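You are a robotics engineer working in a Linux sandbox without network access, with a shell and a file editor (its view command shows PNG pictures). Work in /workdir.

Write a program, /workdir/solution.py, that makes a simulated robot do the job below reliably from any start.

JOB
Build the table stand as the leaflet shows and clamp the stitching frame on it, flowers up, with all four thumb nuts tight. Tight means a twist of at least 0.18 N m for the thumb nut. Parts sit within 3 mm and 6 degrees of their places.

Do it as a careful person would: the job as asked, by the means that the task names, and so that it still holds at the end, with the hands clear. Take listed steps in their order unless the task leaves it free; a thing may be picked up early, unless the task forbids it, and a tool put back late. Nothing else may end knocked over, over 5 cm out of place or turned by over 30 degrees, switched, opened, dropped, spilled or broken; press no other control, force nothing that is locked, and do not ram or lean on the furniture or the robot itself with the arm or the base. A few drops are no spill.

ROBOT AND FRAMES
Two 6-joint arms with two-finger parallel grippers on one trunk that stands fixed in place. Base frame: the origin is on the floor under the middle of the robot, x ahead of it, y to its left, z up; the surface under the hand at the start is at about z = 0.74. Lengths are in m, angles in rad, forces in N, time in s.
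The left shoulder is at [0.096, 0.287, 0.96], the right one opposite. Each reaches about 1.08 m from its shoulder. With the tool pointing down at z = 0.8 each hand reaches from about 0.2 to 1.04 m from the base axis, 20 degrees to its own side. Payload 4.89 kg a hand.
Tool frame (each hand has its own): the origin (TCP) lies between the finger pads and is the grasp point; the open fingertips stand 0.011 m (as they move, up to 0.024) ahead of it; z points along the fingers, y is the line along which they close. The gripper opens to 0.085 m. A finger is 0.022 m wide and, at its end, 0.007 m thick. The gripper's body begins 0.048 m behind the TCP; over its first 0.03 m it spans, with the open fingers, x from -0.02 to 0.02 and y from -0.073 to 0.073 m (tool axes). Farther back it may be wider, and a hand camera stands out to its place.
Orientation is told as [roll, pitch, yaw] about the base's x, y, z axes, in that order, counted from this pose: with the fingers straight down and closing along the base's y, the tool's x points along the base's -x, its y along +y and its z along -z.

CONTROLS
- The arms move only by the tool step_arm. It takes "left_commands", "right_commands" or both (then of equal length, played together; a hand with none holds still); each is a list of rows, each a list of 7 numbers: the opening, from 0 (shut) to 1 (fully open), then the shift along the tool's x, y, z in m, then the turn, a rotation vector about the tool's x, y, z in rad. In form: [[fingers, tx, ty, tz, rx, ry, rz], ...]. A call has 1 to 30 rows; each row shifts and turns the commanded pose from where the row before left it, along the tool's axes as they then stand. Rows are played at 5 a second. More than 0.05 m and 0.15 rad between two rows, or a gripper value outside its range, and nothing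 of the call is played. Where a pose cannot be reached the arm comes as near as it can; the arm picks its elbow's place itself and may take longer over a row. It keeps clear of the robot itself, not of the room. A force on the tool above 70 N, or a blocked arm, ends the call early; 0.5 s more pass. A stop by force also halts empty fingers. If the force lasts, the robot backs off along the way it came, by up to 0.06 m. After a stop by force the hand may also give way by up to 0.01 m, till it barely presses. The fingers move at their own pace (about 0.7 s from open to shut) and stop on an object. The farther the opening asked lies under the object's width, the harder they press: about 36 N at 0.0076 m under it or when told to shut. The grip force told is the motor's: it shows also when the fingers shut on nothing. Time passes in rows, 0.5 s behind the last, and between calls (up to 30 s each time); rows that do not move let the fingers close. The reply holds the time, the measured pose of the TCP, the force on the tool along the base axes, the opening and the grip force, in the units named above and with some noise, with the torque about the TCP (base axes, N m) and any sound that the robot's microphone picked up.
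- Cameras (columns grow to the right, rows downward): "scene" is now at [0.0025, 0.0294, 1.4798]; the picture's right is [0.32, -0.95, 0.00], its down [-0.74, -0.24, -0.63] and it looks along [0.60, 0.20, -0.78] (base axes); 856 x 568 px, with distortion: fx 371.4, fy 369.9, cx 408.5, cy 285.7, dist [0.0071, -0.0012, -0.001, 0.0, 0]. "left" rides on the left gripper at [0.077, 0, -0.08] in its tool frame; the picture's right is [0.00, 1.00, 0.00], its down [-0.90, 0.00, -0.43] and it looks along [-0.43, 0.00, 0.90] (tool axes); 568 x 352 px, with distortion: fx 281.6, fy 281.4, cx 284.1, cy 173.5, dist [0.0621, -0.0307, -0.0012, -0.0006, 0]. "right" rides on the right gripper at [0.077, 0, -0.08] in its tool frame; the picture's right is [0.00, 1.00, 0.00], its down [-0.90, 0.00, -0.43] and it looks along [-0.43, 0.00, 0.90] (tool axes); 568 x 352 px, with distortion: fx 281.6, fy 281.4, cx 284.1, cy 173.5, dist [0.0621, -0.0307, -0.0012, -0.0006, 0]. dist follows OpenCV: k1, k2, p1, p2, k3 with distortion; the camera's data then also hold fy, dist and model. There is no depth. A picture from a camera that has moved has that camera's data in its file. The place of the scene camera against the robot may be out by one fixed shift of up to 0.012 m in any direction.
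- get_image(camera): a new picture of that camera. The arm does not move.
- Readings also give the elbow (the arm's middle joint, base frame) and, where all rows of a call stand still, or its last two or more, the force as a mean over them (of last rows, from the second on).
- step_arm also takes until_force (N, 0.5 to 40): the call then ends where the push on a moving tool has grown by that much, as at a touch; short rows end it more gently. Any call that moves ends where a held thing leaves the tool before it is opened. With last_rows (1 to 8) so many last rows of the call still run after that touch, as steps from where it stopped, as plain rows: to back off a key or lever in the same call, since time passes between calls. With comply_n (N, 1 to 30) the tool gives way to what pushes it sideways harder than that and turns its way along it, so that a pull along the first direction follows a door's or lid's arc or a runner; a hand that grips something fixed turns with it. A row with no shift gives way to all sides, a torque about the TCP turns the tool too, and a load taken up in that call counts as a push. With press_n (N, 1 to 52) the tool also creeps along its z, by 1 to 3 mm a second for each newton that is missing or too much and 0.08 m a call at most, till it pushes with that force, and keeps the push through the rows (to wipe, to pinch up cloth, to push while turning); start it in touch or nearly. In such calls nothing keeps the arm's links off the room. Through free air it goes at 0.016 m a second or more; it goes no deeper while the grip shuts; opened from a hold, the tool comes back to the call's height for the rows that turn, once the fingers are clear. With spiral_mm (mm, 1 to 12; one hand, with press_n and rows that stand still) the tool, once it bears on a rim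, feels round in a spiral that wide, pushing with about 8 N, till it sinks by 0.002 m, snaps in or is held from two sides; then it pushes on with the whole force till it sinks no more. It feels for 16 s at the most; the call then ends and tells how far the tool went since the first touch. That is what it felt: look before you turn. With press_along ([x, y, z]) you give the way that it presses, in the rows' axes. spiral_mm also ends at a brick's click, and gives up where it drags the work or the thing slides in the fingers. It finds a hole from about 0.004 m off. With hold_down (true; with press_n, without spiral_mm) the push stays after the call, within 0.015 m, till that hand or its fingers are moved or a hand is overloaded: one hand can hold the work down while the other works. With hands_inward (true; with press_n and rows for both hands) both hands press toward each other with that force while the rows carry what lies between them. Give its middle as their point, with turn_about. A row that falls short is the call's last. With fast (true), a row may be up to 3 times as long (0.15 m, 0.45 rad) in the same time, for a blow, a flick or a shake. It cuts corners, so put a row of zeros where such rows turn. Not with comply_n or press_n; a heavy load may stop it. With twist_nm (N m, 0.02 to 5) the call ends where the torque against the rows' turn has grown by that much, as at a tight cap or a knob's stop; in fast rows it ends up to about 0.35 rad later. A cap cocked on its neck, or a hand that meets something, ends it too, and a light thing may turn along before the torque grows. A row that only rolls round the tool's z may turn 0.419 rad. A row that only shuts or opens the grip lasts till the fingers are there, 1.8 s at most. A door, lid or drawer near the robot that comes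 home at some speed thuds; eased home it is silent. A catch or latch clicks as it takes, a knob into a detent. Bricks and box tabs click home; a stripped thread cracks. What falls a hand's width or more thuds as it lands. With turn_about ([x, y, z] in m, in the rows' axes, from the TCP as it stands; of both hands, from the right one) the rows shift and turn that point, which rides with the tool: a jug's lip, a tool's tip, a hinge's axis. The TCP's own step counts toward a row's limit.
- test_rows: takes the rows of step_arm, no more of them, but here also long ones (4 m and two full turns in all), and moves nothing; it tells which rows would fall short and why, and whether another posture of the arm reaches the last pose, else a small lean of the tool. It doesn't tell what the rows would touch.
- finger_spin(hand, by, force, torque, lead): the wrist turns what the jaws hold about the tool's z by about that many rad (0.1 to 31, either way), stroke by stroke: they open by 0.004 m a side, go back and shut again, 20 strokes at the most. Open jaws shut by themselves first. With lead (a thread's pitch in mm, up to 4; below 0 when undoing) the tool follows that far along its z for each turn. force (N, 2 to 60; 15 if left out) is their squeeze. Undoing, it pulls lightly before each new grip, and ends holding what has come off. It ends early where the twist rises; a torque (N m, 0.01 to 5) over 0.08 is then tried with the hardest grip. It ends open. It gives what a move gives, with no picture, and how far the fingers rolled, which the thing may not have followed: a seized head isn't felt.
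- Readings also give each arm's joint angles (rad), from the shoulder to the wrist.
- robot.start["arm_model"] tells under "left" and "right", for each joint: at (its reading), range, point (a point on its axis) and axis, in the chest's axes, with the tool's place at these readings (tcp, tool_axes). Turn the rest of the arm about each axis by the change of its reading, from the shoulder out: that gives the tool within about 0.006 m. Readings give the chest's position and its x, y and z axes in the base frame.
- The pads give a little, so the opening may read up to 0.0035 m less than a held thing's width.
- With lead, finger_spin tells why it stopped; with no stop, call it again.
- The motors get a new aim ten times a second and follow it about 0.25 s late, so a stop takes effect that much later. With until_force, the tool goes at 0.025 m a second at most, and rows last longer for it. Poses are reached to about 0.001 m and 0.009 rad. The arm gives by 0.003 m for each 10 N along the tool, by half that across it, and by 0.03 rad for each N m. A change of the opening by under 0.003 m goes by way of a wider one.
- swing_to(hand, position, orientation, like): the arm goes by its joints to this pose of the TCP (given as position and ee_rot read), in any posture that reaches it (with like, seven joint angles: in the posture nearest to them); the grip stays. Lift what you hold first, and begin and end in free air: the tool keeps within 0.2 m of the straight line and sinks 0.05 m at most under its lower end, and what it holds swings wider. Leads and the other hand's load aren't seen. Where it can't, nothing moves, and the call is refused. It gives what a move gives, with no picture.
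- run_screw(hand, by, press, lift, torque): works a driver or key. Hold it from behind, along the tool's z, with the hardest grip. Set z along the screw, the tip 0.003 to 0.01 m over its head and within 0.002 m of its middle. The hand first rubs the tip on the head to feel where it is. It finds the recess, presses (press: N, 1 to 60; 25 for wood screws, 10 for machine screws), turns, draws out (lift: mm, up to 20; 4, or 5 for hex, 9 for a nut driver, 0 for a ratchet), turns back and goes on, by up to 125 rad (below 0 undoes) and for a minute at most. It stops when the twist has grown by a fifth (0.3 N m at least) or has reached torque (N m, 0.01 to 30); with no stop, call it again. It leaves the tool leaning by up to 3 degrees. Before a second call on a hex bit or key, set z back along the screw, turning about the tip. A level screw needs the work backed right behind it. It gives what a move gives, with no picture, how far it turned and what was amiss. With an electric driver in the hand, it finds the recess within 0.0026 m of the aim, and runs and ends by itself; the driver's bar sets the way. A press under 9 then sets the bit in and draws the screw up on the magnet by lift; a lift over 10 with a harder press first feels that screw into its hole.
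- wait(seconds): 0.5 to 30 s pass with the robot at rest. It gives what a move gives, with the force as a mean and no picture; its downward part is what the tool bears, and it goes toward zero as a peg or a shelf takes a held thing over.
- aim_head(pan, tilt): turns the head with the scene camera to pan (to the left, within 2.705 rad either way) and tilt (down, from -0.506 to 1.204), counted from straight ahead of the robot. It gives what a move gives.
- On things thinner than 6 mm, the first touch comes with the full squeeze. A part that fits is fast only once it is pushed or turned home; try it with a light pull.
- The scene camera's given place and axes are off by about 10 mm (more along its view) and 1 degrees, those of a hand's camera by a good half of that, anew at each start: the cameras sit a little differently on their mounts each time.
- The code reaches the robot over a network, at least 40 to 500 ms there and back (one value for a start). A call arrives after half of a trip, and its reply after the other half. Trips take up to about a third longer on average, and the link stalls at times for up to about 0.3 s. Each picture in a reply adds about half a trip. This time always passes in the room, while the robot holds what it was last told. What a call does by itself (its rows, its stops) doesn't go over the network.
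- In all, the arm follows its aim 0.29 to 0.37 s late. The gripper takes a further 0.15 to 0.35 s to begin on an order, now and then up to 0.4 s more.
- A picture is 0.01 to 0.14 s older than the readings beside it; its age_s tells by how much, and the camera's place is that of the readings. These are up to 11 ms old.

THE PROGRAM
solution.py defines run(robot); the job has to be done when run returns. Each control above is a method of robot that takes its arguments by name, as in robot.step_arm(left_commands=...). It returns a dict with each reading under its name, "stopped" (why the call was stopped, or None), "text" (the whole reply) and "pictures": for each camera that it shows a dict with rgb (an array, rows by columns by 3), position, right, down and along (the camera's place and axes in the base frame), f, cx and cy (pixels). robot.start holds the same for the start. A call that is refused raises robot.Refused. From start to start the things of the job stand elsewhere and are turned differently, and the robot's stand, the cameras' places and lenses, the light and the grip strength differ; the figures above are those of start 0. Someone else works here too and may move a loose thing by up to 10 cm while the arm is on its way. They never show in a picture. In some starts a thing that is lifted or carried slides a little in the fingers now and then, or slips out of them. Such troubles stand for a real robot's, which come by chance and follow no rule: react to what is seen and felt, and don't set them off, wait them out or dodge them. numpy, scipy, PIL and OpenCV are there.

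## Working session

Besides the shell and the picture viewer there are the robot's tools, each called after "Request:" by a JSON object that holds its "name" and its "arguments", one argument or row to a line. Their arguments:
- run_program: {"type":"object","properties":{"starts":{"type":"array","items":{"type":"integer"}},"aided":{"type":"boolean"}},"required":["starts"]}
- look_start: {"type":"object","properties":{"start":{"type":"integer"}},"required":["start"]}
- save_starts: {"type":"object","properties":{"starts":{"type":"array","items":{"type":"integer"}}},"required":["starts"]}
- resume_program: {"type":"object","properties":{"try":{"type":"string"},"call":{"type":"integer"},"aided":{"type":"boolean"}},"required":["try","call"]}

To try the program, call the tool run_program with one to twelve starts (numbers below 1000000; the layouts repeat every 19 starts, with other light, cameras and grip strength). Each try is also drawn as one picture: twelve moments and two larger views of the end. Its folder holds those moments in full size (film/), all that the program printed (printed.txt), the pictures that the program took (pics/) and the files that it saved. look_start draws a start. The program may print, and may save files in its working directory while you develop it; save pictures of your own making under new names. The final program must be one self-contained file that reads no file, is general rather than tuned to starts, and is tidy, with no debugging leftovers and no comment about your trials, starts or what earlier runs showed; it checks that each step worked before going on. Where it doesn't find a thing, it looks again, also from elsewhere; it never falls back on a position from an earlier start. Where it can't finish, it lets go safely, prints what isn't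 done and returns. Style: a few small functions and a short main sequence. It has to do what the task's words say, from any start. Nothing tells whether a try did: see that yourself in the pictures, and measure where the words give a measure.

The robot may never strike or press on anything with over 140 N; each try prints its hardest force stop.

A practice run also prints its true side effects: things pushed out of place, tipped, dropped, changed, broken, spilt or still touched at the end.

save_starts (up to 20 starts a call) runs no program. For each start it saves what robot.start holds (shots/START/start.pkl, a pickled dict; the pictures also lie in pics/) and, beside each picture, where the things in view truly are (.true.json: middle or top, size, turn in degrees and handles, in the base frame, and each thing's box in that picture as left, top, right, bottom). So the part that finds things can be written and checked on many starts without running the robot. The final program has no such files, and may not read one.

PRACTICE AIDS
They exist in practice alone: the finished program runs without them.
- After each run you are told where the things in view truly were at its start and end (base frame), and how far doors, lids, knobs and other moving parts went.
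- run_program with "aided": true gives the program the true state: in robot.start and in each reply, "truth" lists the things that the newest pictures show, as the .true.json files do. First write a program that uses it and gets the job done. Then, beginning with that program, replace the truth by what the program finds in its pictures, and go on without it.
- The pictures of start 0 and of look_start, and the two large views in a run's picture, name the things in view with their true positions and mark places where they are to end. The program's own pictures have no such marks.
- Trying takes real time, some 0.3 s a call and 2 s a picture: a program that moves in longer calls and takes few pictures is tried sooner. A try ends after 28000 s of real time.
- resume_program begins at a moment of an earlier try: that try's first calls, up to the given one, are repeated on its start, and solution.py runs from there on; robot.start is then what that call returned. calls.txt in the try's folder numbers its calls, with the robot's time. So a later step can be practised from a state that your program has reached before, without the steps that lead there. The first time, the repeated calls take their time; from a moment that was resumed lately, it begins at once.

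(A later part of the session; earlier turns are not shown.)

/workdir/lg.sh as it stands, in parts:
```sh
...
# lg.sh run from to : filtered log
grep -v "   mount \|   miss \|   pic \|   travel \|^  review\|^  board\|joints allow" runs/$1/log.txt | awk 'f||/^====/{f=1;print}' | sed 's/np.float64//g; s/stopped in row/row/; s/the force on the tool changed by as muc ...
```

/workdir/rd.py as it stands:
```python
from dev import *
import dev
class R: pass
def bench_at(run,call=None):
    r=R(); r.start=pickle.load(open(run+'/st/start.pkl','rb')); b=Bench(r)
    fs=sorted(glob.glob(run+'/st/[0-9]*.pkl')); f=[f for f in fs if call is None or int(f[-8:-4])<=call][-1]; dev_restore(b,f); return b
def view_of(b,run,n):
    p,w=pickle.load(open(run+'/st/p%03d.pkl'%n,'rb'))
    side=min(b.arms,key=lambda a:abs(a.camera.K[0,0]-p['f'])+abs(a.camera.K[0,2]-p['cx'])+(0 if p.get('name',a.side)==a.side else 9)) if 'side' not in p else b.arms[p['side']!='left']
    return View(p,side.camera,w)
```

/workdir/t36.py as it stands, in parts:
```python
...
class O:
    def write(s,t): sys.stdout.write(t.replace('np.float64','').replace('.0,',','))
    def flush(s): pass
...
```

Request:
{"name": "run_program", "arguments": {
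  "starts": [701,702,703,705,707,710,714,715],
  "aided": true
}}

```text
start 701: the program ran to its end; ended at 857 s after 403 calls; force stops 0; side effects: none; picture: runs/030_start701/film.png
truly, at the start (base frame, m): stand board middle [0.55, 0.224, 0.751], turned -88.0 degrees; stand leg middle [0.646, 0.0, 0.819], turned -90.0 degrees; toe clamp middle [0.501, 0.027, 0.75], turned -28.0 degrees; stand leg middle [0.646, -0.067, 0.819], turned -90.0 degrees; toe clamp middle [0.498, -0.047, 0.75], turned -149.0 degrees; stand leg middle [0.646, -0.133, 0.819], turned -90.0 degrees; toe clamp middle [0.494, -0.13, 0.75], turned -142.0 degrees; stand leg middle [0.646, -0.2, 0.819], turned -90.0 degrees; toe clamp middle [0.385, -0.173, 0.75], turned 177.0 degrees; side bar middle [0.63, 0.528, 0.75], turned -3.0 degrees; side bar middle [0.792, 0.602, 0.75], turned 133.0 degrees; stitching frame middle [0.496, 0.537, 0.747], turned -98.0 degrees; needle dish middle [0.576, -0.071, 0.752], turned -93.0 degrees; pincushion middle [0.438, -0.238, 0.762], turned 80.0 degrees; chart post middle [0.744, -0.045, 0.823], turned -91.0 degrees; stitch chart card middle [0.738, -0.18, 0.78], turned -91.0 degrees
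truly, at the end (base frame, m): stand board middle [0.55, 0.224, 0.751], turned -88.0 degrees; stand leg middle [0.458, 0.105, 0.821], turned 92.0 degrees; toe clamp middle [0.501, 0.027, 0.75], turned -28.0 degrees; stand leg middle [0.642, 0.344, 0.821], turned -177.0 degrees; toe clamp middle [0.498, -0.047, 0.75], turned -149.0 degrees; stand leg middle [0.652, 0.113, 0.821], turned -178.0 degrees; toe clamp middle [0.494, -0.13, 0.75], turned -142.0 degrees; stand leg middle [0.448, 0.336, 0.821], turned 93.0 degrees; toe clamp middle [0.385, -0.173, 0.75], turned 177.0 degrees; side bar middle [0.546, 0.345, 0.862], turned 92.0 degrees; side bar middle [0.556, 0.104, 0.862], turned -87.0 degrees; stitching frame middle [0.552, 0.223, 0.873], turned -87.0 degrees; needle dish middle [0.576, -0.071, 0.752], turned -93.0 degrees; pincushion middle [0.438, -0.238, 0.762], turned 80.0 degrees; chart post middle [0.744, -0.045, 0.823], turned -91.0 degrees; stitch chart card middle [0.738, -0.18, 0.78], turned -91.0 degrees
setback: the frame does not go in
setback: the frame does not sit in its place
setback: the frame does not sit in its place
setback: the frame does not sit in its place
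setback: the frame does not sit in its place
stopped: the frame does not sit in its place
not done: dish, pincushion, frame, toe clamp, toe clamp, toe clamp, toe clamp, thumb nut, thumb nut, thumb nut, thumb nut, chart post, card

start 702: the program ran to its end; ended at 527 s after 247 calls; force stops 0; side effects: none; picture: runs/030_start702/film.png
truly, at the start (base frame, m): stand board middle [0.537, 0.146, 0.751], turned -92.0 degrees; stand leg middle [0.609, -0.067, 0.819], turned -93.0 degrees; toe clamp middle [0.421, -0.063, 0.75], turned 96.0 degrees; stand leg middle [0.605, -0.134, 0.819], turned -93.0 degrees; toe clamp middle [0.437, -0.116, 0.75], turned -88.0 degrees; stand leg middle [0.601, -0.2, 0.819], turned -93.0 degrees; toe clamp middle [0.395, -0.207, 0.75], turned -34.0 degrees; stand leg middle [0.597, -0.267, 0.819], turned -93.0 degrees; toe clamp middle [0.408, -0.295, 0.75], turned -80.0 degrees; side bar middle [0.62, 0.499, 0.75], turned -8.0 degrees; side bar middle [0.744, 0.445, 0.75], turned -1.0 degrees; stitching frame middle [0.464, 0.484, 0.747], turned -95.0 degrees; needle dish middle [0.511, -0.099, 0.752], turned -91.0 degrees; pincushion middle [0.502, -0.163, 0.76], turned -3.0 degrees; chart post middle [0.709, -0.105, 0.823], turned -98.0 degrees; stitch chart card middle [0.687, -0.239, 0.78], turned -98.0 degrees
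truly, at the end (base frame, m): stand board middle [0.537, 0.146, 0.751], turned -92.0 degrees; stand leg middle [0.63, 0.028, 0.821], turned 178.0 degrees; toe clamp middle [0.421, -0.063, 0.75], turned 96.0 degrees; stand leg middle [0.638, 0.258, 0.821], turned 178.0 degrees; toe clamp middle [0.437, -0.116, 0.75], turned -88.0 degrees; stand leg middle [0.436, 0.034, 0.821], turned 178.0 degrees; toe clamp middle [0.395, -0.207, 0.75], turned -34.0 degrees; stand leg middle [0.444, 0.265, 0.821], turned 88.0 degrees; toe clamp middle [0.408, -0.295, 0.75], turned -80.0 degrees; side bar middle [0.532, 0.026, 0.862], turned -92.0 degrees; side bar middle [0.54, 0.266, 0.862], turned 88.0 degrees; stitching frame middle [0.535, 0.145, 0.871], turned -92.0 degrees; needle dish middle [0.511, -0.099, 0.752], turned -91.0 degrees; pincushion middle [0.502, -0.163, 0.76], turned -3.0 degrees; chart post middle [0.709, -0.105, 0.823], turned -98.0 degrees; stitch chart card middle [0.687, -0.239, 0.78], turned -98.0 degrees
the stand is built and the frame is clamped

start 703: the program ran to its end; ended at 569 s after 297 calls; force stops 0; side effects: none; picture: runs/030_start703/film.png
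truly, at the start (base frame, m): stand board middle [0.631, 0.26, 0.751], turned -90.0 degrees; stand leg middle [0.7, 0.043, 0.819], turned -93.0 degrees; toe clamp middle [0.435, 0.227, 0.75], turned 1.0 degrees; stand leg middle [0.696, -0.024, 0.819], turned -93.0 degrees; toe clamp middle [0.457, 0.011, 0.75], turned 134.0 degrees; stand leg middle [0.692, -0.09, 0.819], turned -93.0 degrees; toe clamp middle [0.611, 0.064, 0.75], turned 176.0 degrees; stand leg middle [0.689, -0.157, 0.819], turned -93.0 degrees; toe clamp middle [0.443, -0.068, 0.75], turned -149.0 degrees; side bar middle [0.717, 0.621, 0.75], turned 44.0 degrees; side bar middle [0.839, 0.361, 0.75], turned 7.0 degrees; stitching frame middle [0.518, 0.57, 0.747], turned -87.0 degrees; needle dish middle [0.53, -0.08, 0.752], turned 158.0 degrees; pincushion middle [0.834, 0.148, 0.762], turned 87.0 degrees; chart post middle [0.781, 0.015, 0.823], turned -90.0 degrees; stitch chart card middle [0.779, -0.12, 0.78], turned -90.0 degrees
truly, at the end (base frame, m): stand board middle [0.631, 0.26, 0.751], turned -90.0 degrees; stand leg middle [0.534, 0.145, 0.821], turned 90.0 degrees; toe clamp middle [0.435, 0.227, 0.75], turned 1.0 degrees; stand leg middle [0.728, 0.375, 0.821], turned 180.0 degrees; toe clamp middle [0.457, 0.011, 0.75], turned 134.0 degrees; stand leg middle [0.728, 0.145, 0.821], turned -180.0 degrees; toe clamp middle [0.611, 0.064, 0.75], turned 176.0 degrees; stand leg middle [0.534, 0.375, 0.821], turned 90.0 degrees; toe clamp middle [0.443, -0.068, 0.75], turned -149.0 degrees; side bar middle [0.63, 0.38, 0.862], turned 90.0 degrees; side bar middle [0.63, 0.14, 0.862], turned -90.0 degrees; stitching frame middle [0.629, 0.26, 0.871], turned -90.0 degrees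; needle dish middle [0.53, -0.08, 0.752], turned 158.0 degrees; pincushion middle [0.834, 0.148, 0.762], turned 87.0 degrees; chart post middle [0.781, 0.015, 0.823], turned -90.0 degrees; stitch chart card middle [0.779, -0.12, 0.78], turned -90.0 degrees
setback: the frame slipped out
setback: the frame does not sit in its place
the stand is built and the frame is clamped

start 705: the program ran to its end; ended at 550 s after 248 calls; force stops 0; side effects: none; picture: runs/030_start705/film.png
truly, at the start (base frame, m): stand board middle [0.579, 0.267, 0.751], turned -88.0 degrees; stand leg middle [0.599, 0.074, 0.819], turned -91.0 degrees; toe clamp middle [0.387, 0.07, 0.75], turned -11.0 degrees; stand leg middle [0.598, 0.007, 0.819], turned -91.0 degrees; toe clamp middle [0.351, 0.182, 0.75], turned -18.0 degrees; stand leg middle [0.597, -0.059, 0.819], turned -91.0 degrees; toe clamp middle [0.446, -0.057, 0.75], turned -38.0 degrees; stand leg middle [0.596, -0.126, 0.819], turned -91.0 degrees; toe clamp middle [0.441, -0.172, 0.75], turned -77.0 degrees; side bar middle [0.597, 0.577, 0.75], turned -6.0 degrees; side bar middle [0.742, 0.568, 0.75], turned -178.0 degrees; stitching frame middle [0.451, 0.579, 0.747], turned -90.0 degrees; needle dish middle [0.511, 0.054, 0.752], turned -68.0 degrees; pincushion middle [0.365, -0.17, 0.762], turned -13.0 degrees; chart post middle [0.705, 0.006, 0.823], turned -101.0 degrees; stitch chart card middle [0.678, -0.126, 0.78], turned -101.0 degrees
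truly, at the end (base frame, m): stand board middle [0.579, 0.267, 0.751], turned -88.0 degrees; stand leg middle [0.679, 0.155, 0.821], turned -178.0 degrees; toe clamp middle [0.387, 0.07, 0.75], turned -11.0 degrees; stand leg middle [0.672, 0.385, 0.821], turned -178.0 degrees; toe clamp middle [0.351, 0.182, 0.75], turned -18.0 degrees; stand leg middle [0.485, 0.149, 0.821], turned -178.0 degrees; toe clamp middle [0.446, -0.057, 0.75], turned -38.0 degrees; stand leg middle [0.478, 0.379, 0.821], turned 92.0 degrees; toe clamp middle [0.441, -0.172, 0.75], turned -77.0 degrees; side bar middle [0.581, 0.147, 0.862], turned -88.0 degrees; side bar middle [0.574, 0.387, 0.862], turned 91.0 degrees; stitching frame middle [0.577, 0.267, 0.871], turned -88.0 degrees; needle dish middle [0.511, 0.054, 0.752], turned -68.0 degrees; pincushion middle [0.365, -0.17, 0.762], turned -13.0 degrees; chart post middle [0.705, 0.006, 0.823], turned -101.0 degrees; stitch chart card middle [0.678, -0.126, 0.78], turned -101.0 degrees
the stand is built and the frame is clamped

start 707: the program ran to its end; ended at 568 s after 287 calls; force stops 0; side effects: none; picture: runs/030_start707/film.png
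truly, at the start (base frame, m): stand board middle [0.593, 0.212, 0.751], turned -91.0 degrees; stand leg middle [0.651, -0.021, 0.819], turned -95.0 degrees; toe clamp middle [0.415, 0.011, 0.75], turned -103.0 degrees; stand leg middle [0.645, -0.088, 0.819], turned -95.0 degrees; toe clamp middle [0.818, -0.109, 0.75], turned -155.0 degrees; stand leg middle [0.64, -0.154, 0.819], turned -95.0 degrees; toe clamp middle [0.415, -0.1, 0.75], turned -108.0 degrees; stand leg middle [0.634, -0.22, 0.819], turned -95.0 degrees; toe clamp middle [0.492, -0.161, 0.75], turned -109.0 degrees; side bar middle [0.638, 0.509, 0.75], turned -1.0 degrees; side bar middle [0.815, 0.546, 0.75], turned 178.0 degrees; stitching frame middle [0.514, 0.52, 0.747], turned -90.0 degrees; needle dish middle [0.514, 0.009, 0.752], turned 171.0 degrees; pincushion middle [0.48, -0.071, 0.762], turned 11.0 degrees; chart post middle [0.727, -0.031, 0.823], turned -87.0 degrees; stitch chart card middle [0.733, -0.166, 0.78], turned -87.0 degrees
truly, at the end (base frame, m): stand board middle [0.593, 0.212, 0.751], turned -91.0 degrees; stand leg middle [0.494, 0.098, 0.821], turned 89.0 degrees; toe clamp middle [0.415, 0.011, 0.75], turned -103.0 degrees; stand leg middle [0.692, 0.325, 0.821], turned 179.0 degrees; toe clamp middle [0.818, -0.109, 0.75], turned -155.0 degrees; stand leg middle [0.688, 0.095, 0.821], turned 179.0 degrees; toe clamp middle [0.415, -0.1, 0.75], turned -108.0 degrees; stand leg middle [0.498, 0.328, 0.821], turned -1.0 degrees; toe clamp middle [0.492, -0.161, 0.75], turned -109.0 degrees; side bar middle [0.594, 0.332, 0.862], turned 89.0 degrees; side bar middle [0.591, 0.091, 0.862], turned -91.0 degrees; stitching frame middle [0.592, 0.21, 0.871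], turned -91.0 degrees; needle dish middle [0.514, 0.009, 0.752], turned 171.0 degrees; pincushion middle [0.48, -0.071, 0.762], turned 11.0 degrees; chart post middle [0.727, -0.031, 0.823], turned -87.0 degrees; stitch chart card middle [0.733, -0.166, 0.78], turned -87.0 degrees
setback: no side bar can be taken
the stand is built and the frame is clamped

start 710: the program ran to its end; ended at 617 s after 310 calls; force stops 0; side effects: none; picture: runs/030_start710/film.png
truly, at the start (base frame, m): stand board middle [0.618, 0.254, 0.751], turned 5.0 degrees; stand leg middle [0.657, 0.053, 0.819], turned -90.0 degrees; toe clamp middle [0.473, 0.014, 0.75], turned -95.0 degrees; stand leg middle [0.657, -0.014, 0.819], turned -90.0 degrees; toe clamp middle [0.408, 0.052, 0.75], turned -45.0 degrees; stand leg middle [0.657, -0.08, 0.819], turned -90.0 degrees; toe clamp middle [0.483, -0.043, 0.75], turned -60.0 degrees; stand leg middle [0.657, -0.147, 0.819], turned -90.0 degrees; toe clamp middle [0.529, -0.175, 0.75], turned 103.0 degrees; side bar middle [0.608, 0.577, 0.75], turned 171.0 degrees; side bar middle [0.727, 0.584, 0.75], turned 178.0 degrees; stitching frame middle [0.473, 0.579, 0.747], turned -87.0 degrees; needle dish middle [0.586, 0.007, 0.752], turned 92.0 degrees; pincushion middle [0.875, -0.019, 0.762], turned 0.0 degrees; chart post middle [0.741, 0.007, 0.823], turned -93.0 degrees; stitch chart card middle [0.732, -0.127, 0.78], turned -93.0 degrees
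truly, at the end (base frame, m): stand board middle [0.618, 0.254, 0.751], turned 6.0 degrees; stand leg middle [0.513, 0.146, 0.821], turned -174.0 degrees; toe clamp middle [0.473, 0.014, 0.75], turned -95.0 degrees; stand leg middle [0.494, 0.339, 0.821], turned 95.0 degrees; toe clamp middle [0.408, 0.052, 0.75], turned -45.0 degrees; stand leg middle [0.723, 0.361, 0.821], turned -174.0 degrees; toe clamp middle [0.483, -0.043, 0.75], turned -60.0 degrees; stand leg middle [0.742, 0.168, 0.821], turned -174.0 degrees; toe clamp middle [0.529, -0.175, 0.75], turned 103.0 degrees; side bar middle [0.498, 0.241, 0.862], turned -174.0 degrees; side bar middle [0.737, 0.264, 0.862], turned 6.0 degrees; stitching frame middle [0.617, 0.252, 0.871], turned 6.0 degrees; needle dish middle [0.586, 0.007, 0.752], turned 92.0 degrees; pincushion middle [0.875, -0.019, 0.762], turned 0.0 degrees; chart post middle [0.741, 0.007, 0.823], turned -93.0 degrees; stitch chart card middle [0.732, -0.127, 0.78], turned -93.0 degrees
setback: the frame does not go in
the stand is built and the frame is clamped

start 714: the program ran to its end; ended at 705 s after 309 calls; force stops 0; side effects: none; picture: runs/030_start714/film.png
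truly, at the start (base frame, m): stand board middle [0.585, 0.202, 0.751], turned 0.0 degrees; stand leg middle [0.585, -0.003, 0.819], turned -84.0 degrees; toe clamp middle [0.404, 0.009, 0.75], turned 24.0 degrees; stand leg middle [0.593, -0.07, 0.819], turned -84.0 degrees; toe clamp middle [0.434, -0.201, 0.75], turned -51.0 degrees; stand leg middle [0.6, -0.136, 0.819], turned -84.0 degrees; toe clamp middle [0.459, -0.099, 0.75], turned 178.0 degrees; stand leg middle [0.608, -0.202, 0.819], turned -84.0 degrees; toe clamp middle [0.355, -0.113, 0.75], turned 0.0 degrees; side bar middle [0.57, 0.544, 0.75], turned -2.0 degrees; side bar middle [0.73, 0.563, 0.75], turned -96.0 degrees; stitching frame middle [0.434, 0.523, 0.747], turned -83.0 degrees; needle dish middle [0.512, -0.044, 0.752], turned -87.0 degrees; pincushion middle [0.807, -0.07, 0.762], turned 168.0 degrees; chart post middle [0.681, -0.035, 0.823], turned -90.0 degrees; stitch chart card middle [0.679, -0.17, 0.78], turned -90.0 degrees
truly, at the end (base frame, m): stand board middle [0.585, 0.202, 0.751], turned 0.0 degrees; stand leg middle [0.701, 0.104, 0.821], turned 180.0 degrees; toe clamp middle [0.404, 0.009, 0.75], turned 24.0 degrees; stand leg middle [0.47, 0.105, 0.821], turned 89.0 degrees; toe clamp middle [0.434, -0.201, 0.75], turned -51.0 degrees; stand leg middle [0.702, 0.298, 0.821], turned 180.0 degrees; toe clamp middle [0.459, -0.099, 0.75], turned 178.0 degrees; stand leg middle [0.471, 0.299, 0.821], turned 89.0 degrees; toe clamp middle [0.355, -0.113, 0.75], turned 0.0 degrees; side bar middle [0.707, 0.201, 0.862], turned 0.0 degrees; side bar middle [0.465, 0.202, 0.862], turned 180.0 degrees; stitching frame middle [0.589, 0.2, 0.875], turned 0.0 degrees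; needle dish middle [0.512, -0.044, 0.752], turned -87.0 degrees; pincushion middle [0.807, -0.07, 0.762], turned 168.0 degrees; chart post middle [0.681, -0.035, 0.823], turned -90.0 degrees; stitch chart card middle [0.679, -0.17, 0.78], turned -90.0 degrees
setback: the frame does not sit in its place
setback: the stand is not found
setback: the stand is not found
stopped: the stand is not found
not done: dish, pincushion, frame, toe clamp, toe clamp, toe clamp, toe clamp, thumb nut, thumb nut, thumb nut, thumb nut, chart post, card

start 715: the program ran to its end; ended at 521 s after 253 calls; force stops 0; side effects: none; picture: runs/030_start715/film.png
truly, at the start (base frame, m): stand board middle [0.658, 0.252, 0.751], turned 95.0 degrees; stand leg middle [0.749, 0.039, 0.819], turned -92.0 degrees; toe clamp middle [0.596, -0.129, 0.75], turned 49.0 degrees; stand leg middle [0.747, -0.028, 0.819], turned -92.0 degrees; toe clamp middle [0.574, 0.053, 0.75], turned 103.0 degrees; stand leg middle [0.745, -0.094, 0.819], turned -92.0 degrees; toe clamp middle [0.583, -0.028, 0.75], turned -91.0 degrees; stand leg middle [0.743, -0.161, 0.819], turned -92.0 degrees; toe clamp middle [0.651, -0.186, 0.75], turned 176.0 degrees; side bar middle [0.792, 0.661, 0.75], turned -87.0 degrees; side bar middle [0.832, 0.539, 0.75], turned -86.0 degrees; stitching frame middle [0.57, 0.594, 0.747], turned -91.0 degrees; needle dish middle [0.651, 0.007, 0.752], turned -96.0 degrees; pincushion middle [0.893, 0.196, 0.762], turned 105.0 degrees; chart post middle [0.834, 0.002, 0.823], turned -87.0 degrees; stitch chart card middle [0.84, -0.132, 0.78], turned -87.0 degrees
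truly, at the end (base frame, m): stand board middle [0.658, 0.252, 0.751], turned 95.0 degrees; stand leg middle [0.746, 0.375, 0.821], turned 95.0 degrees; toe clamp middle [0.596, -0.129, 0.75], turned 49.0 degrees; stand leg middle [0.765, 0.145, 0.821], turned -175.0 degrees; toe clamp middle [0.574, 0.053, 0.75], turned 103.0 degrees; stand leg middle [0.552, 0.359, 0.821], turned 95.0 degrees; toe clamp middle [0.583, -0.028, 0.75], turned -91.0 degrees; stand leg middle [0.571, 0.129, 0.821], turned 5.0 degrees; toe clamp middle [0.651, -0.186, 0.75], turned 176.0 degrees; side bar middle [0.649, 0.372, 0.862], turned 95.0 degrees; side bar middle [0.669, 0.132, 0.862], turned -85.0 degrees; stitching frame middle [0.66, 0.253, 0.871], turned 95.0 degrees; needle dish middle [0.651, 0.007, 0.752], turned -96.0 degrees; pincushion middle [0.893, 0.196, 0.762], turned 105.0 degrees; chart post middle [0.834, 0.002, 0.823], turned -87.0 degrees; stitch chart card middle [0.84, -0.132, 0.78], turned -87.0 degrees
the stand is built and the frame is clamped
```

```bash
cd /workdir; F() { grep -v 'mount \[\|miss\|travel\|====\| pic \|review\|borne\|gripped\|seen\|search' runs/030_start$1/log.txt | sed 's/np.float64//g;s/\.0,/,/g;s/-0,/0,/g;s/stopped in row/r/;s/: the force on the tool changed by as much as was asked; the commanded p*o*//' | awk '/^frame/{f=1} f' | grep -v '^frame' | cut -c1-130; }; for s in 701 714; do echo == $s; F $s | head -n 90; done; for s in 702 703 705 707 710 715; do echo == $s; grep 'TRUE\|placed frame\|SETB' runs/030_start$s/log.txt | sed 's/\.0,/,/g;s/-0,/0,/g' | awk '{printf "%s%s",$0,(/TRUE|SETB/?"\n":" ")}' | cut -c1-150; done
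```

```text
== 701
  stand 0.87 [146] [-0.07, -0.18, 0, 0, 0, 0.05]
  in hand 0.74 [0, 0, 0, 0.1, 0, 0.0] of 0.74 0.72 0.79
  seat 0.75 [33] [-0.02, -0.06, 0, 0, 0, 0.0]
   stopped r 4 (left hand) [-0.1 -0.4 -0.2] [483.1, 261.5, 892.4, 178.2, 0.3, 92.3] 0.016
    lower [1.8, -0.42, 0.17, -0.12, 0.08, -0.17] [-0.1 -0.4 -0.2] [ 0.1   0.08 -0.01] 330.0 True
    lower [-0.57, 0.17, -0.07, -0.11, -0.04, -0.17] [-1.   0.6  5.1] [-0.03  0.07  0.  ] 335.4 False
  placed frame 0.81 [-1.1, -0.9, -0.2, -0.2, -0.1, -0.1] of 0.8 0.81
TRUE [0.548, 0.225, 0.871] 0 [0.864, 0.878]
AGAIN 0
  stand 0.85 [161] [-0.01, 0.17, 0, 0, 0, -0.03]
  in hand 0.65 [-0.8, 0.1, 9.4, -0.5, 0, -0.1] of 0.56 0.65 0.66
  seat 0.72 [33] [0.2, -0.08, 0, 0, 0, 0.01]
    lower [0.28, 0.65, -2.97, 0.11, 0.08, -0.21] [-0.4  0.  -0.2] [-0.04  0.06  0.01] 365.4 False
  stand 0.86 [169] [0.24, 0.1, 0, 0, 0, 0.0]
  in hand 0.68 [0, 0, -0.3, -0.2, 0, 0.0] of 0.65 0.68 0.67
  seat 0.75 [34] [0.3, -0.03, 0, 0, 0, 0.01]
    lower [-0.11, 0.06, -2.25, -0.01, 0.18, -0.16] [-0.1  0.9 -0.4] [-0.04  0.05 -0.01] 378.5 False
   stopped r 7 (left hand) [-0.5 -0.7  1.1] [483.9, 179.8, 892.3, -177.8, 0, -87.8] 0.0161
    lower [0.11, 0.15, 0.32, 0, 0.01, -0.05] [-0.4 -0.4  2.7] [0.02 0.13 0.  ] 386.1 False
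  placed frame 0.79 [1.3, 0, -0.4, -0.2, 0, -0.1] of 0.75 0.79
TRUE [0.55, 0.223, 0.871] 0 [0.864, 0.878]
AGAIN 1.5
  stand 0.82 [161] [-0.16, -0.12, 0, 0, 0, -0.02]
  in hand 0.58 [-0.2, -0.1, 0, -0.5, 0, 0.1] of 0.58 0.61 0.63
  seat 0.65 [34] [0.45, -0.31, 0, 0, 0, 0.0]
    lower [0.94, 0.78, -0.02, 0.12, -0.06, -0.14] [-1.1  0.6  5. ] [-0.02  0.13 -0.01] 410.7 False
    lower [-0.25, 1.28, 0.12, 0.12, -0.12, 0.09] [-0.2 -0.5  5.1] [0.13 0.12 0.  ] 416.0 False
  placed frame 0.78 [-1.5, -1, -0.1, -0.4, 0, 0.0] of 0.76 0.78
TRUE [0.548, 0.226, 0.871] 0 [0.864, 0.878]
AGAIN 2
  stand 0.87 [162] [0.29, 0.04, 0, 0, 0, 0.17]
  in hand 0.64 [0.1, 0.1, 9.7, -0.7, 0, -0.0] of 0.55 0.64 0.65
  seat 0.69 [33] [0.36, 0.16, 0, 0, 0, 0.03]
    lower [0.44, -0.91, -2.65, 0.07, -0.2, 0.03] [ 0.2  0.8 -0.5] [-0.06  0.07 -0.01] 440.9 False
  stand 0.86 [167] [-0.04, 0.2, 0, 0, 0, -0.01]
  in hand 0.67 [0, 0.1, 0, 0, 0, -0.0] of 0.67 0.68 0.66
  seat 0.69 [34] [0.27, 0.1, 0, 0, 0, 0.02]
    lower [0.37, 0.97, -1.15, 0.18, -0.16, 0.2] [ 0.2 -0.1 -1.5] [-0.05  0.06  0.01] 454.1 False
  stand 0.85 [167] [-0.19, -0.11, 0, 0, 0, -0.01]
  in hand 0.66 [0, 0.1, 0, 0, 0, -0.0] of 0.66 0.66 0.66
  seat 0.72 [33] [0.4, 0.15, 0, 0, 0, 0.04]
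    lower [0.8, -0.57, -1.56, 0, 0.01, 0.03] [-0.4 -0.5 -1.1] [-0.03  0.07 -0.02] 467.2 False
  stand 0.86 [169] [0.28, 0.08, 0, 0, 0, -0.02]
  in hand 0.64 [0, 0, 0, -0.1, 0, -0.0] of 0.64 0.65 0.65
  seat 0.7 [34] [0.34, 0.1, 0, 0, 0, 0.03]
    lower [0.76, -0.87, -3.56, 0.34, -0.09, 0.12] [ 0.5  0.2 -0.9] [-0.05  0.04 -0.02] 480.3 False
SETBACK the frame does not go in
TRUTH 1000 {'name': 'stitching frame', 'centre': [0.553, 0.151, 0.943], 'size': [0.26, 0.15, 0.014], 'yaw': -101, 'tilt': 8, 'foot
  in hand 0.67 [0.1, 0, 0, -0.1, 0, -0.1] of 0.67 0.67 0.67
    peck 0 [1.03, -1.47, 6.47, -0.12, 0.21, 0.18] F [-0.6  0.6 -0.6] M [-0.03 -0.01 -0.05] 519.2
    lower [0.55, -1.35, -1.23, -0.12, 0.21, 0.18] [-0.4  1.1 -0.5] [-0.02  0.06  0.01] 521.1 False
  in hand 0.68 [0, 0, 0, 0, 0, -0.0] of 0.68 0.69 0.7
    peck 0 [-0.35, -0.4, 7.17, -0.13, 0.26, 0.23] F [-0.3 -0.9 -1.2] M [-0.05  0.03 -0.03] 532.6
    lower [0.81, -2.43, -1.23, -0.13, 0.26, 0.23] [-0.3 -0.4 -1.2] [-0.03  0.08 -0.01] 534.5 False
  in hand 0.65 [0, 0, 0, 0, 0, -0.0] of 0.65 0.66 0.66
    peck 0 [0.66, -0.77, 7.47, -0.13, 0.31, 0.24] F [-0.2 -0.4 -1. ] M [ 0.08 -0.03  0.04] 546.4
    lower [-0.03, -1.39, -1.33, -0.13, 0.31, 0.24] [ 0.   0.  -0.4] [-0.03  0.06 -0.01] 548.3 False
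  stand 0.78 [90] [0.68, -0.24, 0, 0, 0, -0.3]
  in hand 0.69 [-0.1, 0, 9, 0.9, 0, 0.2] of 0.61 0.69 0.69
  seat 0.72 [33] [0.27, -0.16, 0, 0, 0, -0.03]
    lower [1.46, 1.25, -2.23, -0.41, 0.08, 0.04] [-0.1 -0.4 -0.4] [-0.2  -0.06  0.01] 575.0 False
   stopped r 5 (left hand) [-0.6 -0.5  1.1] [616.9, 183.2, 898.9, 177.3, -0.5, -87.5] 0.0161
    lower [-0.06, -0.43, -0.18, 0.34, 0.05, 0.04] [-1.4  0.4  3.8] [-0.24  0.03 -0.04] 582.1 False
  placed frame 0.76 [4.6, 0.5, 3.7, 0, -1.7, 0.3] of 0.57 0.76
SETBACK the frame does not sit in its place
  recall frame board 0.77 [4.5, 0.7, 3.9, -0.1, -1.8, -0.1]
  stand 0.78 [94] [0.17, 0.23, 0, 0, 0, -0.12]
  in hand 0.67 [-1.2, -0.1, 8, 1.3, 0, -0.0] of 0.59 0.67 0.68
  seat 0.64 [34] [0.12, 0.03, 0, 0, 0, -0.01]
    lower [0.36, 0.24, -1.75, -0.15, 0.05, -0.13] [-0.3  1.4 -0.8] [-0.01 -0.06  0.02] 635.0 False
  stand 0.77 [95] [0.16, -0.22, 0, 0, 0, -0.16]
  in hand 0.64 [0, 0.3, 0, 0.1, 0, 0.1] of 0.64 0.61 0.61
  seat 0.72 [36] [0.19, -0.08, 0, 0, 0, -0.02]
    lower [0.78, 0.16, -2.23, 0.02, 0.02, -0.06] [-0.3  0.  -1.8] [-0.03 -0.1   0.01] 648.2 False
  stand 0.77 [96] [0.06, 0.09, 0, 0, 0, -0.02]
  in hand 0.68 [0.6, 0.1, 0, 0.1, 0, 0.0] of 0.68 0.65 0.67
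  seat 0.7 [37] [0.05, -0.1, 0, 0, 0, -0.01]
    lower [0.12, 0.57, -2.92, -0.16, 0.18, -0.08] [-0.4  0.1 -0.7] [-0.01 -0.03  0.01] 661.2 False
   stopped r 6 (left hand) [0.5 0.6 0.4] [616.6, 184.1, 892.2, 176.5, -0.2, -87.7] 0.0161
    lower [-0.07, 0.89, 0.11, 0.03, -0.15, 0.04] [-1.7  0.1  3.6] [-0.05 -0.04  0.03] 668.6 False
  placed frame 0.74 [1.5, 1.9, -0.1, 0.1, 0, 0.2] of 0.73 0.74
TRUE [0.552, 0.223, 0.871] 0 [0.864, 0.878]
AGAIN 2.5
  stand 0.76 [95] [0.27, -0.01, 0, 0, 0, 0.3]
  in hand 0.67 [-0.2, -0.1, 8.7, 1.1, 0, 0.1] of 0.6 0.67 0.68
  seat 0.66 [39] [0.25, 0.11, 0, 0, 0, -0.01]
    lower [0.14, -1.33, -3.08, -0.05, -0.24, -0.37] [-0.8  0.6  1.8] [-0.19 -0.03 -0.02] 693.4 False
   stopped r 3 (left hand) [0.4 0.8 0.6] [618.4, 182.1, 899.2, 177.4, 0.3, -87.6] 0.0161
    lower [-0.08, 0.68, 0.32, 0.04, 0.29, 0.2] [ 0.1 -0.7  3.5] [-0.06  0.08 -0.01] 700.0 False
  placed frame 0.76 [3.2, 1.9, 3.6, -0.1, -1.5, 0.3] of 0.63 0.76
== 714
  stand 0.8 [92] [0.2, 0.18, 0, 0, 0, 0.16]
  in hand 0.64 [1, 0, 0, 0, 0, 0.1] of 0.64 0.65 0.65
  seat 0.73 [31] [-0.14, -0.18, 0, 0, 0, 0.02]
    lower [1.18, -0.64, 0.18, -0.15, -0.4, -0.18] [ 0.2 -0.5  0.6] [ 0.08 -0.1  -0.07] 355.4 False
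   stopped r 3 (left hand) [ 0.5 -0.2 -0.9] [546, 266.8, 894.5, -178.1, 0.2, 179.8] 0.0162
    lower [-0.93, 0.07, -0.37, -0.09, 0.06, -0.07] [-1.8  0.4  4.8] [-0.04 -0.14 -0.02] 362.0 False
  placed frame 0.81 [-1.7, 0.3, -0.7, -0.6, -0.4, 0.1] of 0.79 0.81
TRUE [0.584, 0.202, 0.871] 0 [0.864, 0.878]
AGAIN 0
  stand 0.85 [152] [0.57, 0.34, 0, 0, 0, -0.04]
  in hand 0.69 [-0.2, -0.1, 0, 0, 0, 0.0] of 0.69 0.74 0.75
  seat 0.62 [31] [0.32, 0.09, 0, 0, 0, 0.03]
    lower [-0.42, 1.44, 0.08, 0.14, 0.17, 0.12] [-0.1 -0.8  1.9] [-0.07 -0.22 -0.03] 391.8 False
   stopped r 2 (left hand) [-0.7 -0.1  0.6] [624.8, 138.2, 892.7, -178.1, 0.7, 0.0] 0.0156
    lower [-0.81, 0.19, -0.18, 0.25, 0, -0.21] [-0.8 -0.1  4.9] [0.01 0.24 0.02] 398.2 False
  placed frame 0.83 [0.2, -0.1, -1.1, -0.3, 0, -0.2] of 0.72 0.83
TRUE [0.586, 0.201, 0.871] 0 [0.864, 0.878]
AGAIN 1.5
  stand 0.84 [152] [0.32, -0.37, 0, 0, 0, -0.01]
  in hand 0.69 [-0.3, -0.1, 0, 0.3, 0, 0.1] of 0.69 0.75 0.75
  seat 0.64 [30] [0.25, -0.03, 0, 0, 0, 0.01]
    lower [1.52, -0.69, -0.22, 0.12, 0.12, -0.13] [-1.4  0.2  4.7] [-0.03  0.02  0.01] 423.1 False
    lower [1.32, -0.24, 0.12, 0.18, 0, -0.23] [-1.   1.1  5.2] [ 0.06  0.09 -0.03] 428.4 False
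  placed frame 0.82 [1, -1.1, -1.2, -0.2, 0, -0.1] of 0.69 0.82
TRUE [0.587, 0.2, 0.871] 0 [0.864, 0.878]
AGAIN 2
  stand 0.84 [153] [-0.31, 0.19, 0, 0, 0, -0.04]
  in hand 0.72 [0, -0.1, 0, 0.2, 0, 0.0] of 0.72 0.72 0.74
  seat 0.53 [33] [0.4, -0.12, 0, 0, 0, 0.02]
    lower [-0.23, -1.29, 0.18, 0.11, 0.06, 0.03] [-0.5  0.8  3. ] [-0.03  0.02  0.02] 454.0 False
    lower [-0.22, -1.08, -0.28, 0.16, -0.06, -0.08] [-0.6 -0.3  2.4] [ 0.08 -0.17  0.07] 459.3 False
   stopped r 2 (left hand) [-0.7 -0.1  1.2] [628.3, 134.8, 893.6, 179.9, 0.2, -0.3] 0.0159
  placed frame 0.82 [1.8, -0.2, -0.9, -0.5, 0, 0.0] of 0.72 0.82
TRUE [0.587, 0.201, 0.871] 0 [0.864, 0.878]
AGAIN 2.5
  stand 0.82 [133] [0.06, -0.17, 0, 0, 0, -0.0]
  in hand 0.76 [-0.9, -0.1, 9.4, -0.5, 0, -0.1] of 0.68 0.76 0.77
  seat 0.39 [34] [0.44, -0.11, 0, 0, 0, 0.02]
    lower [0.74, -0.15, -1.38, -0.43, 0.34, 0.12] [ 0.3 -0.1 -1.1] [-0.05 -0.05  0.01] 486.1 False
   stopped r 5 (left hand) [ 0.2 -2.1  1.4] [629.2, 135.1, 896.7, -178.3, 0.3, -0.3] 0.0159
    lower [-0.25, -0.17, 0.02, 0.6, 0.05, -0.28] [-1.1  0.6  3.4] [ 0.06  0.04 -0.03] 493.0 False
  placed frame 0.82 [4.1, -1.1, 3.2, -0.6, -1.8, -0.2] of 0.64 0.82
SETBACK the frame does not sit in its place
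SETBACK the stand is not found
SETBACK the stand is not found
== 702
  placed frame 0.77 [-0.8, 0.7, -0.5, 0, -0.2, -0.0] of 0.76 0.77 TRUE [0.538, 0.146, 0.871] 0 [0.864, 0.878]
  placed frame 0.84 [0.8, -1, -0.6, 0.2, 0.1, 0.1] of 0.82 0.84 TRUE [0.536, 0.146, 0.871] 0 [0.864, 0.878]
  placed frame 0.81 [1.9, -0.6, -0.2, 0.1, 0.1, 0.2] of 0.8 0.81 TRUE [0.537, 0.145, 0.871] 0 [0.864, 0.878]
  placed frame 0.8 [1.4, 0.2, -0.4, 0.4, 0.2, 0.2] of 0.82 0.8 TRUE [0.537, 0.145, 0.871] 0 [0.864, 0.878]
  placed frame 0.84 [1.2, 1, -0.3, -0.1, 0, -0.0] of 0.81 0.84 TRUE [0.538, 0.145, 0.871] 0 [0.864, 0.878]
  placed frame 0.8 [0.6, -1.3, -0.2, -0.2, 0, 0.0] of 0.78 0.8 TRUE [0.535, 0.145, 0.871] 0 [0.864, 0.878]
  placed frame 0.87 [0.8, -1.2, -0.3, 0, 0.1, 0.1] of 0.86 0.87 
== 703
  placed frame 0.8 [-1, 0, -0.5, 0.1, -0.1, 0.3] of 0.83 0.8 TRUE [0.631, 0.261, 0.871] 0 [0.864, 0.878]
  placed frame 0.8 [1.1, -0.6, -0.3, 0.1, 0.3, 0.0] of 0.79 0.8 TRUE [0.63, 0.259, 0.871] 0 [0.864, 0.878]
SETBACK the frame slipped out
TRUE [0.631, 0.26, 0.871] 0 [0.864, 0.878]
  placed frame 0.74 [1.6, -0.4, -0.3, -0.1, 0.3, 0.1] of 0.73 0.74 TRUE [0.631, 0.259, 0.871] 0 [0.864, 0.878]
  placed frame 0.72 [3.7, 2.4, 5.9, 0.1, -0.8, 0.3] of 0.49 0.72 SETBACK the frame does not sit in its place
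  placed frame 0.76 [2.1, -1.2, -0.1, 0, 0.2, 0.1] of 0.75 0.76 TRUE [0.63, 0.258, 0.871] 0 [0.864, 0.878]
  placed frame 0.71 [0.6, -1.4, 0.2, -0.1, 0.1, 0.3] of 0.71 0.71 TRUE [0.629, 0.26, 0.871] 0 [0.864, 0.878]
  placed frame 0.79 [0.8, -0.6, -0.2, 0, 0.3, -0.0] of 0.77 0.79 
== 705
  placed frame 0.77 [-1, -1.4, -0.6, 0, -0.2, -0.1] of 0.75 0.77 TRUE [0.577, 0.268, 0.871] 0 [0.864, 0.878]
  placed frame 0.74 [-0.2, -1, -0.4, 0.3, 0.3, 0.2] of 0.73 0.74 TRUE [0.578, 0.267, 0.871] 0 [0.864, 0.878]
  placed frame 0.7 [0.5, -1.7, -0.4, 0.3, 0.3, 0.2] of 0.69 0.7 TRUE [0.577, 0.266, 0.871] 0 [0.864, 0.878]
  placed frame 0.72 [0.8, -0.6, -0.5, 0.5, 0.3, 0.1] of 0.7 0.72 TRUE [0.578, 0.266, 0.871] 0 [0.864, 0.878]
  placed frame 0.72 [1.2, -1.4, -0.6, 0.5, 0.4, 0.3] of 0.71 0.72 TRUE [0.577, 0.265, 0.871] 0 [0.864, 0.878]
  placed frame 0.76 [-0.3, -1.4, -0.2, 0.2, 0.3, 0.2] of 0.76 0.76 TRUE [0.577, 0.267, 0.871] 0 [0.864, 0.878]
  placed frame 0.79 [0.4, -1.4, -0.3, 0, 0.1, -0.0] of 0.79 0.79 
== 707
SETBACK no side bar can be taken
  placed frame 0.8 [-1.7, -0.5, 0.1, -0.2, 0, 0.1] of 0.8 0.8 TRUE [0.593, 0.213, 0.871] 0 [0.864, 0.878]
  placed frame 0.84 [0.7, -0.6, -0.5, -0.1, 0.1, 0.1] of 0.81 0.84 TRUE [0.592, 0.211, 0.871] 0 [0.864, 0.878]
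  placed frame 0.81 [1.7, -0.6, -0.7, -0.2, 0.1, 0.2] of 0.8 0.81 TRUE [0.592, 0.21, 0.871] 0 [0.864, 0.878]
  placed frame 0.8 [0.3, 0.7, -0.6, 0.4, 0.2, 0.3] of 0.79 0.8 TRUE [0.594, 0.211, 0.871] 0 [0.864, 0.878]
  placed frame 0.83 [1.6, 1.7, -0.7, -0.1, 0.1, -0.2] of 0.78 0.83 TRUE [0.595, 0.21, 0.871] 0 [0.864, 0.878]
  placed frame 0.73 [2.4, -0.6, -0.6, -0.1, 0, -0.2] of 0.7 0.73 TRUE [0.592, 0.21, 0.871] 0 [0.864, 0.878]
  placed frame 0.8 [0.8, -0.6, -0.2, 0.1, 0.1, 0.1] of 0.75 0.8 
== 710
  placed frame 0.83 [-0.2, -1, 0.1, -0.2, -0.1, 0.2] of 0.82 0.83 TRUE [0.618, 0.253, 0.871] 0 [0.864, 0.878]
SETBACK the frame does not go in
  placed frame 0.82 [-0.5, -1.4, -0.1, -0.1, 0, 0.2] of 0.82 0.82 TRUE [0.618, 0.252, 0.871] 0 [0.864, 0.878]
  placed frame 0.83 [-0.3, 0.1, 0.2, -0.3, 0, 0.1] of 0.83 0.83 TRUE [0.618, 0.254, 0.871] 0 [0.864, 0.878]
  placed frame 0.82 [-1.9, -0.3, -0.1, -0.1, 0, 0.0] of 0.81 0.82 TRUE [0.616, 0.254, 0.871] 0 [0.864, 0.878]
  placed frame 0.82 [-1.7, -1.8, 0.6, -0.6, -0.1, 0.0] of 0.83 0.82 TRUE [0.617, 0.252, 0.871] 0 [0.864, 0.878]
  placed frame 0.83 [-1.5, -1.7, -0.3, 0, -0.1, 0.1] of 0.81 0.83 TRUE [0.617, 0.252, 0.871] 0 [0.864, 0.878]
  placed frame 0.71 [-0.2, -0.6, -0.4, 0, 0, 0.0] of 0.7 0.71 
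== 715
  placed frame 0.78 [-0.9, -1.3, -0.2, 0.1, -0.1, 0.2] of 0.77 0.78 TRUE [0.66, 0.252, 0.871] 0 [0.864, 0.878]
  placed frame 0.78 [0.2, -0.9, -0.3, 0.1, -0.1, 0.1] of 0.78 0.78 TRUE [0.659, 0.253, 0.871] 0 [0.864, 0.878]
  placed frame 0.76 [0.4, -1.3, 0, -0.2, -0.2, 0.1] of 0.74 0.76 TRUE [0.66, 0.253, 0.871] 0 [0.864, 0.878]
  placed frame 0.8 [-2.2, -0.1, 0, 0, -0.1, 0.1] of 0.8 0.8 TRUE [0.659, 0.25, 0.871] 0 [0.864, 0.878]
  placed frame 0.75 [-1.9, -0.9, -0.2, 0, -0.1, 0.2] of 0.74 0.75 TRUE [0.66, 0.251, 0.871] 0 [0.864, 0.878]
  placed frame 0.76 [0.6, -1.3, 0.1, -0.2, -0.2, 0.0] of 0.74 0.76 TRUE [0.66, 0.253, 0.871] 0 [0.864, 0.878]
  placed frame 0.84 [0.3, -0.3, -0.1, 0, -0.1, 0.1] of 0.84 0.84 
```

```bash
cd /workdir && export OMP_NUM_THREADS=1 OPENBLAS_NUM_THREADS=1 && grep -B3 'in hand' runs/030_start701/log.txt | grep 'pic\|in hand' | paste - - | sed 's/\.0,/,/g' | cut -c1-120 | sed -n '7,12p'; grep -B3 'in hand' runs/030_start714/log.txt | grep 'pic\|in hand' | paste - - | sed 's/\.0,/,/g'| cut -c1-120 | tail -5; tail -n 110 runs/030_start714/log.txt | grep -v 'miss\|mount\|travel' | sed 's/np.float64//g;s/\.0,/,/g' | cut -c1-140 | head -50; cat t8.py | head -30
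```

```text
      pic 40 call 143	  in hand 0.74 [0, 0, -0, 0.1, -0, 0.0] of 0.74 0.72 0.79
      pic 43 call 159	  in hand 0.65 [-0.8, 0.1, 9.4, -0.5, -0, -0.1] of 0.56 0.65 0.66
      pic 44 call 165	  in hand 0.68 [0, 0, -0.3, -0.2, 0, 0.0] of 0.65 0.68 0.67
      pic 47 call 182	  in hand 0.58 [-0.2, -0.1, 0, -0.5, 0, 0.1] of 0.58 0.61 0.63
      pic 50 call 198	  in hand 0.64 [0.1, 0.1, 9.7, -0.7, -0, -0.0] of 0.55 0.64 0.65
      pic 51 call 204	  in hand 0.67 [0, 0.1, 0, -0, -0, -0.0] of 0.67 0.68 0.66
      pic 41 call 155	  in hand 0.64 [1, -0, 0, -0, 0, 0.1] of 0.64 0.65 0.65
      pic 44 call 172	  in hand 0.69 [-0.2, -0.1, -0, -0, 0, 0.0] of 0.69 0.74 0.75
      pic 47 call 189	  in hand 0.69 [-0.3, -0.1, 0, 0.3, -0, 0.1] of 0.69 0.75 0.75
      pic 50 call 205	  in hand 0.72 [-0, -0.1, -0, 0.2, -0, 0.0] of 0.72 0.72 0.74
      pic 53 call 222	  in hand 0.76 [-0.9, -0.1, 9.4, -0.5, -0, -0.1] of 0.68 0.76 0.77
  search frame 37 7 []
  search thumb nut 12 2 [(0.48, [355, 252, 740, 0, 0, 2.0]), (0.33, [554, 788, 756, 180, 0, -4.0])]
  search thumb nut 156 2 []
  search thumb nut 156 2 []
SETBACK the stand is not found
      pic 71 call 273
      pic 72 call 275
      pic 73 call 277
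      pic 74 call 279
  review leg rack 0.35 [-1, -0.1, 0, 0, 0, 0.2]
  review post rack 0.14 [-5.6, -1, 0, 0, 0, -0.5]
  review dish 0.22 [0.2, 0.7, 0, 0, 0, -0.8]
  review toe clamp 0.72 [-0.2, -1.2, 0, 0, 0, 0.1]
  review toe clamp 0.7 [0.4, -0.4, 0, 0, 0, -0.4]
  review thumb nut 0.61 [0.6, -0.2, 0, 0, 0, -0.9]
  search board 1 11 [(0.4, [584, 202, 740, 0, 0, -0.0])]
  search leg rack 1 11 [(0.35, [568, 319, 740, 0, 0, 180.0])]
  search post rack 1 11 []
  search frame 3 5 []
  search dish 12 2 []
  search thumb nut 12 2 [(0.77, [354, 252, 740, 0, 0, 3.0])]
      pic 75 call 282
      pic 76 call 284
      pic 77 call 286
      pic 78 call 288
      pic 79 call 290
      pic 80 call 292
      pic 81 call 295
      pic 82 call 297
      pic 83 call 299
      pic 84 call 301
      pic 85 call 303
      pic 86 call 305
  review leaflet 0.46 [-0.2, 0.2, 0, 0, 0, -0.1]
  review pincushion 0.91 [-0, 0.4, 0, 0, 0, -1.1]
  review holder 0.83 [-0, -0, 0, 0, 0, 0.2]
  review toe clamp 0.78 [0.1, 1, 0, 0, 0, 0.2]
  review toe clamp 0.78 [0.2, 0.4, 0, 0, 0, 0.2]
  review toe clamp 0.78 [0.1, 0.1, 0, 0, 0, -0.1]
  review toe clamp 0.79 [-0, -0.1, 0, 0, 0, 0.1]
  review thumb nut 0.84 [0, -0, 0, 0, 0, 13.5]
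  review thumb nut 0.82 [0, -0.1, 0, 0, 0, -10.7]
  review thumb nut 0.8 [0.1, 0.3, 0, 0, 0, 7.9]
  review thumb nut 0.72 [0.4, 0.3, 0, 0, 0, -10.7]
  search board 1 11 [(0.4, [584, 202, 740, 0, 0, -0.0])]
  search leg rack 1 2 [(0.9, [597, -103, 740, 0, 0, -84.0])]
  search post rack 1 2 [(0.82, [681, -100, 740, 0, 0, -90.0])]
  search frame 3 5 []
  search dish 12 2 [((0.76), [513, -44, 740, 0, 0, 93.0]), ((0.38), [776, 736, 761, 90, 0, -115.0])]
  search board 1 11 [(0.4, [584, 202, 740, 0, 0, -0.0])]
from rd import *
def zoom(v,t,size=440,pad=10):
    uv=v.project(t.skin); c=(uv.min(0)+uv.max(0))/2; r=np.ptp(uv,axis=0).max()/2+pad; k=size/2/r
    im=cv2.warpAffine(np.clip(v.image,0,255).astype('uint8'),np.array([[k,0,size/2-c[0]*k],[0,k,size/2-c[1]*k]]),(size,size),flags=cv2.INTER_CUBIC)
    for p in (v.project(carry(t.T,t.shape.points[v.shown(t,[])]))-c)*k+size/2: cv2.circle(im,(int(round(p[0])),int(round(p[1]))),1,(0,255,255),-1)
    return im
if __name__=='__main__':
  ims=[]
  for s,n,kind,call,hold in ((0,24,'pincushion',56,None),(0,25,'pincushion',56,(0,0,41.1,180,0,-90)),(8,25,'pincushion',57,(0,0,41.1,180,0,-30)),(0,21,'dish',42,None),(0,22,'dish',42,(0,0,33.4,180,0,0)),(13,27,'leg',71,None),(13,28,'leg',71,(0,0,107.1,180,0,0)),(13,32,'leg',71,(0,0,107.1,180,0,0)),(13,37,'leg',120,None)):
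    run='runs/011_start%d'%s; b=bench_at(run,call); v=view_of(b,run,n)
    if hold: t=Thing(kind,v.tool@pose(np.array(hold[:3])/1e3,Rotation.from_euler('xyz',hold[3:],degrees=True).as_rotvec()))
    else: t=min((t for t in b.known() if t.kind==kind),key=lambda t:norm(t.middle-v.tool[:3,3]))
    fit(t,[v],(.003,.003,0,0,0,.02),(),(8,6,4,3,2,2)); print(kind,likeness(t,[v])); ims.append(zoom(v,t))
  mont(ims,3,'v/s.png',1)
```

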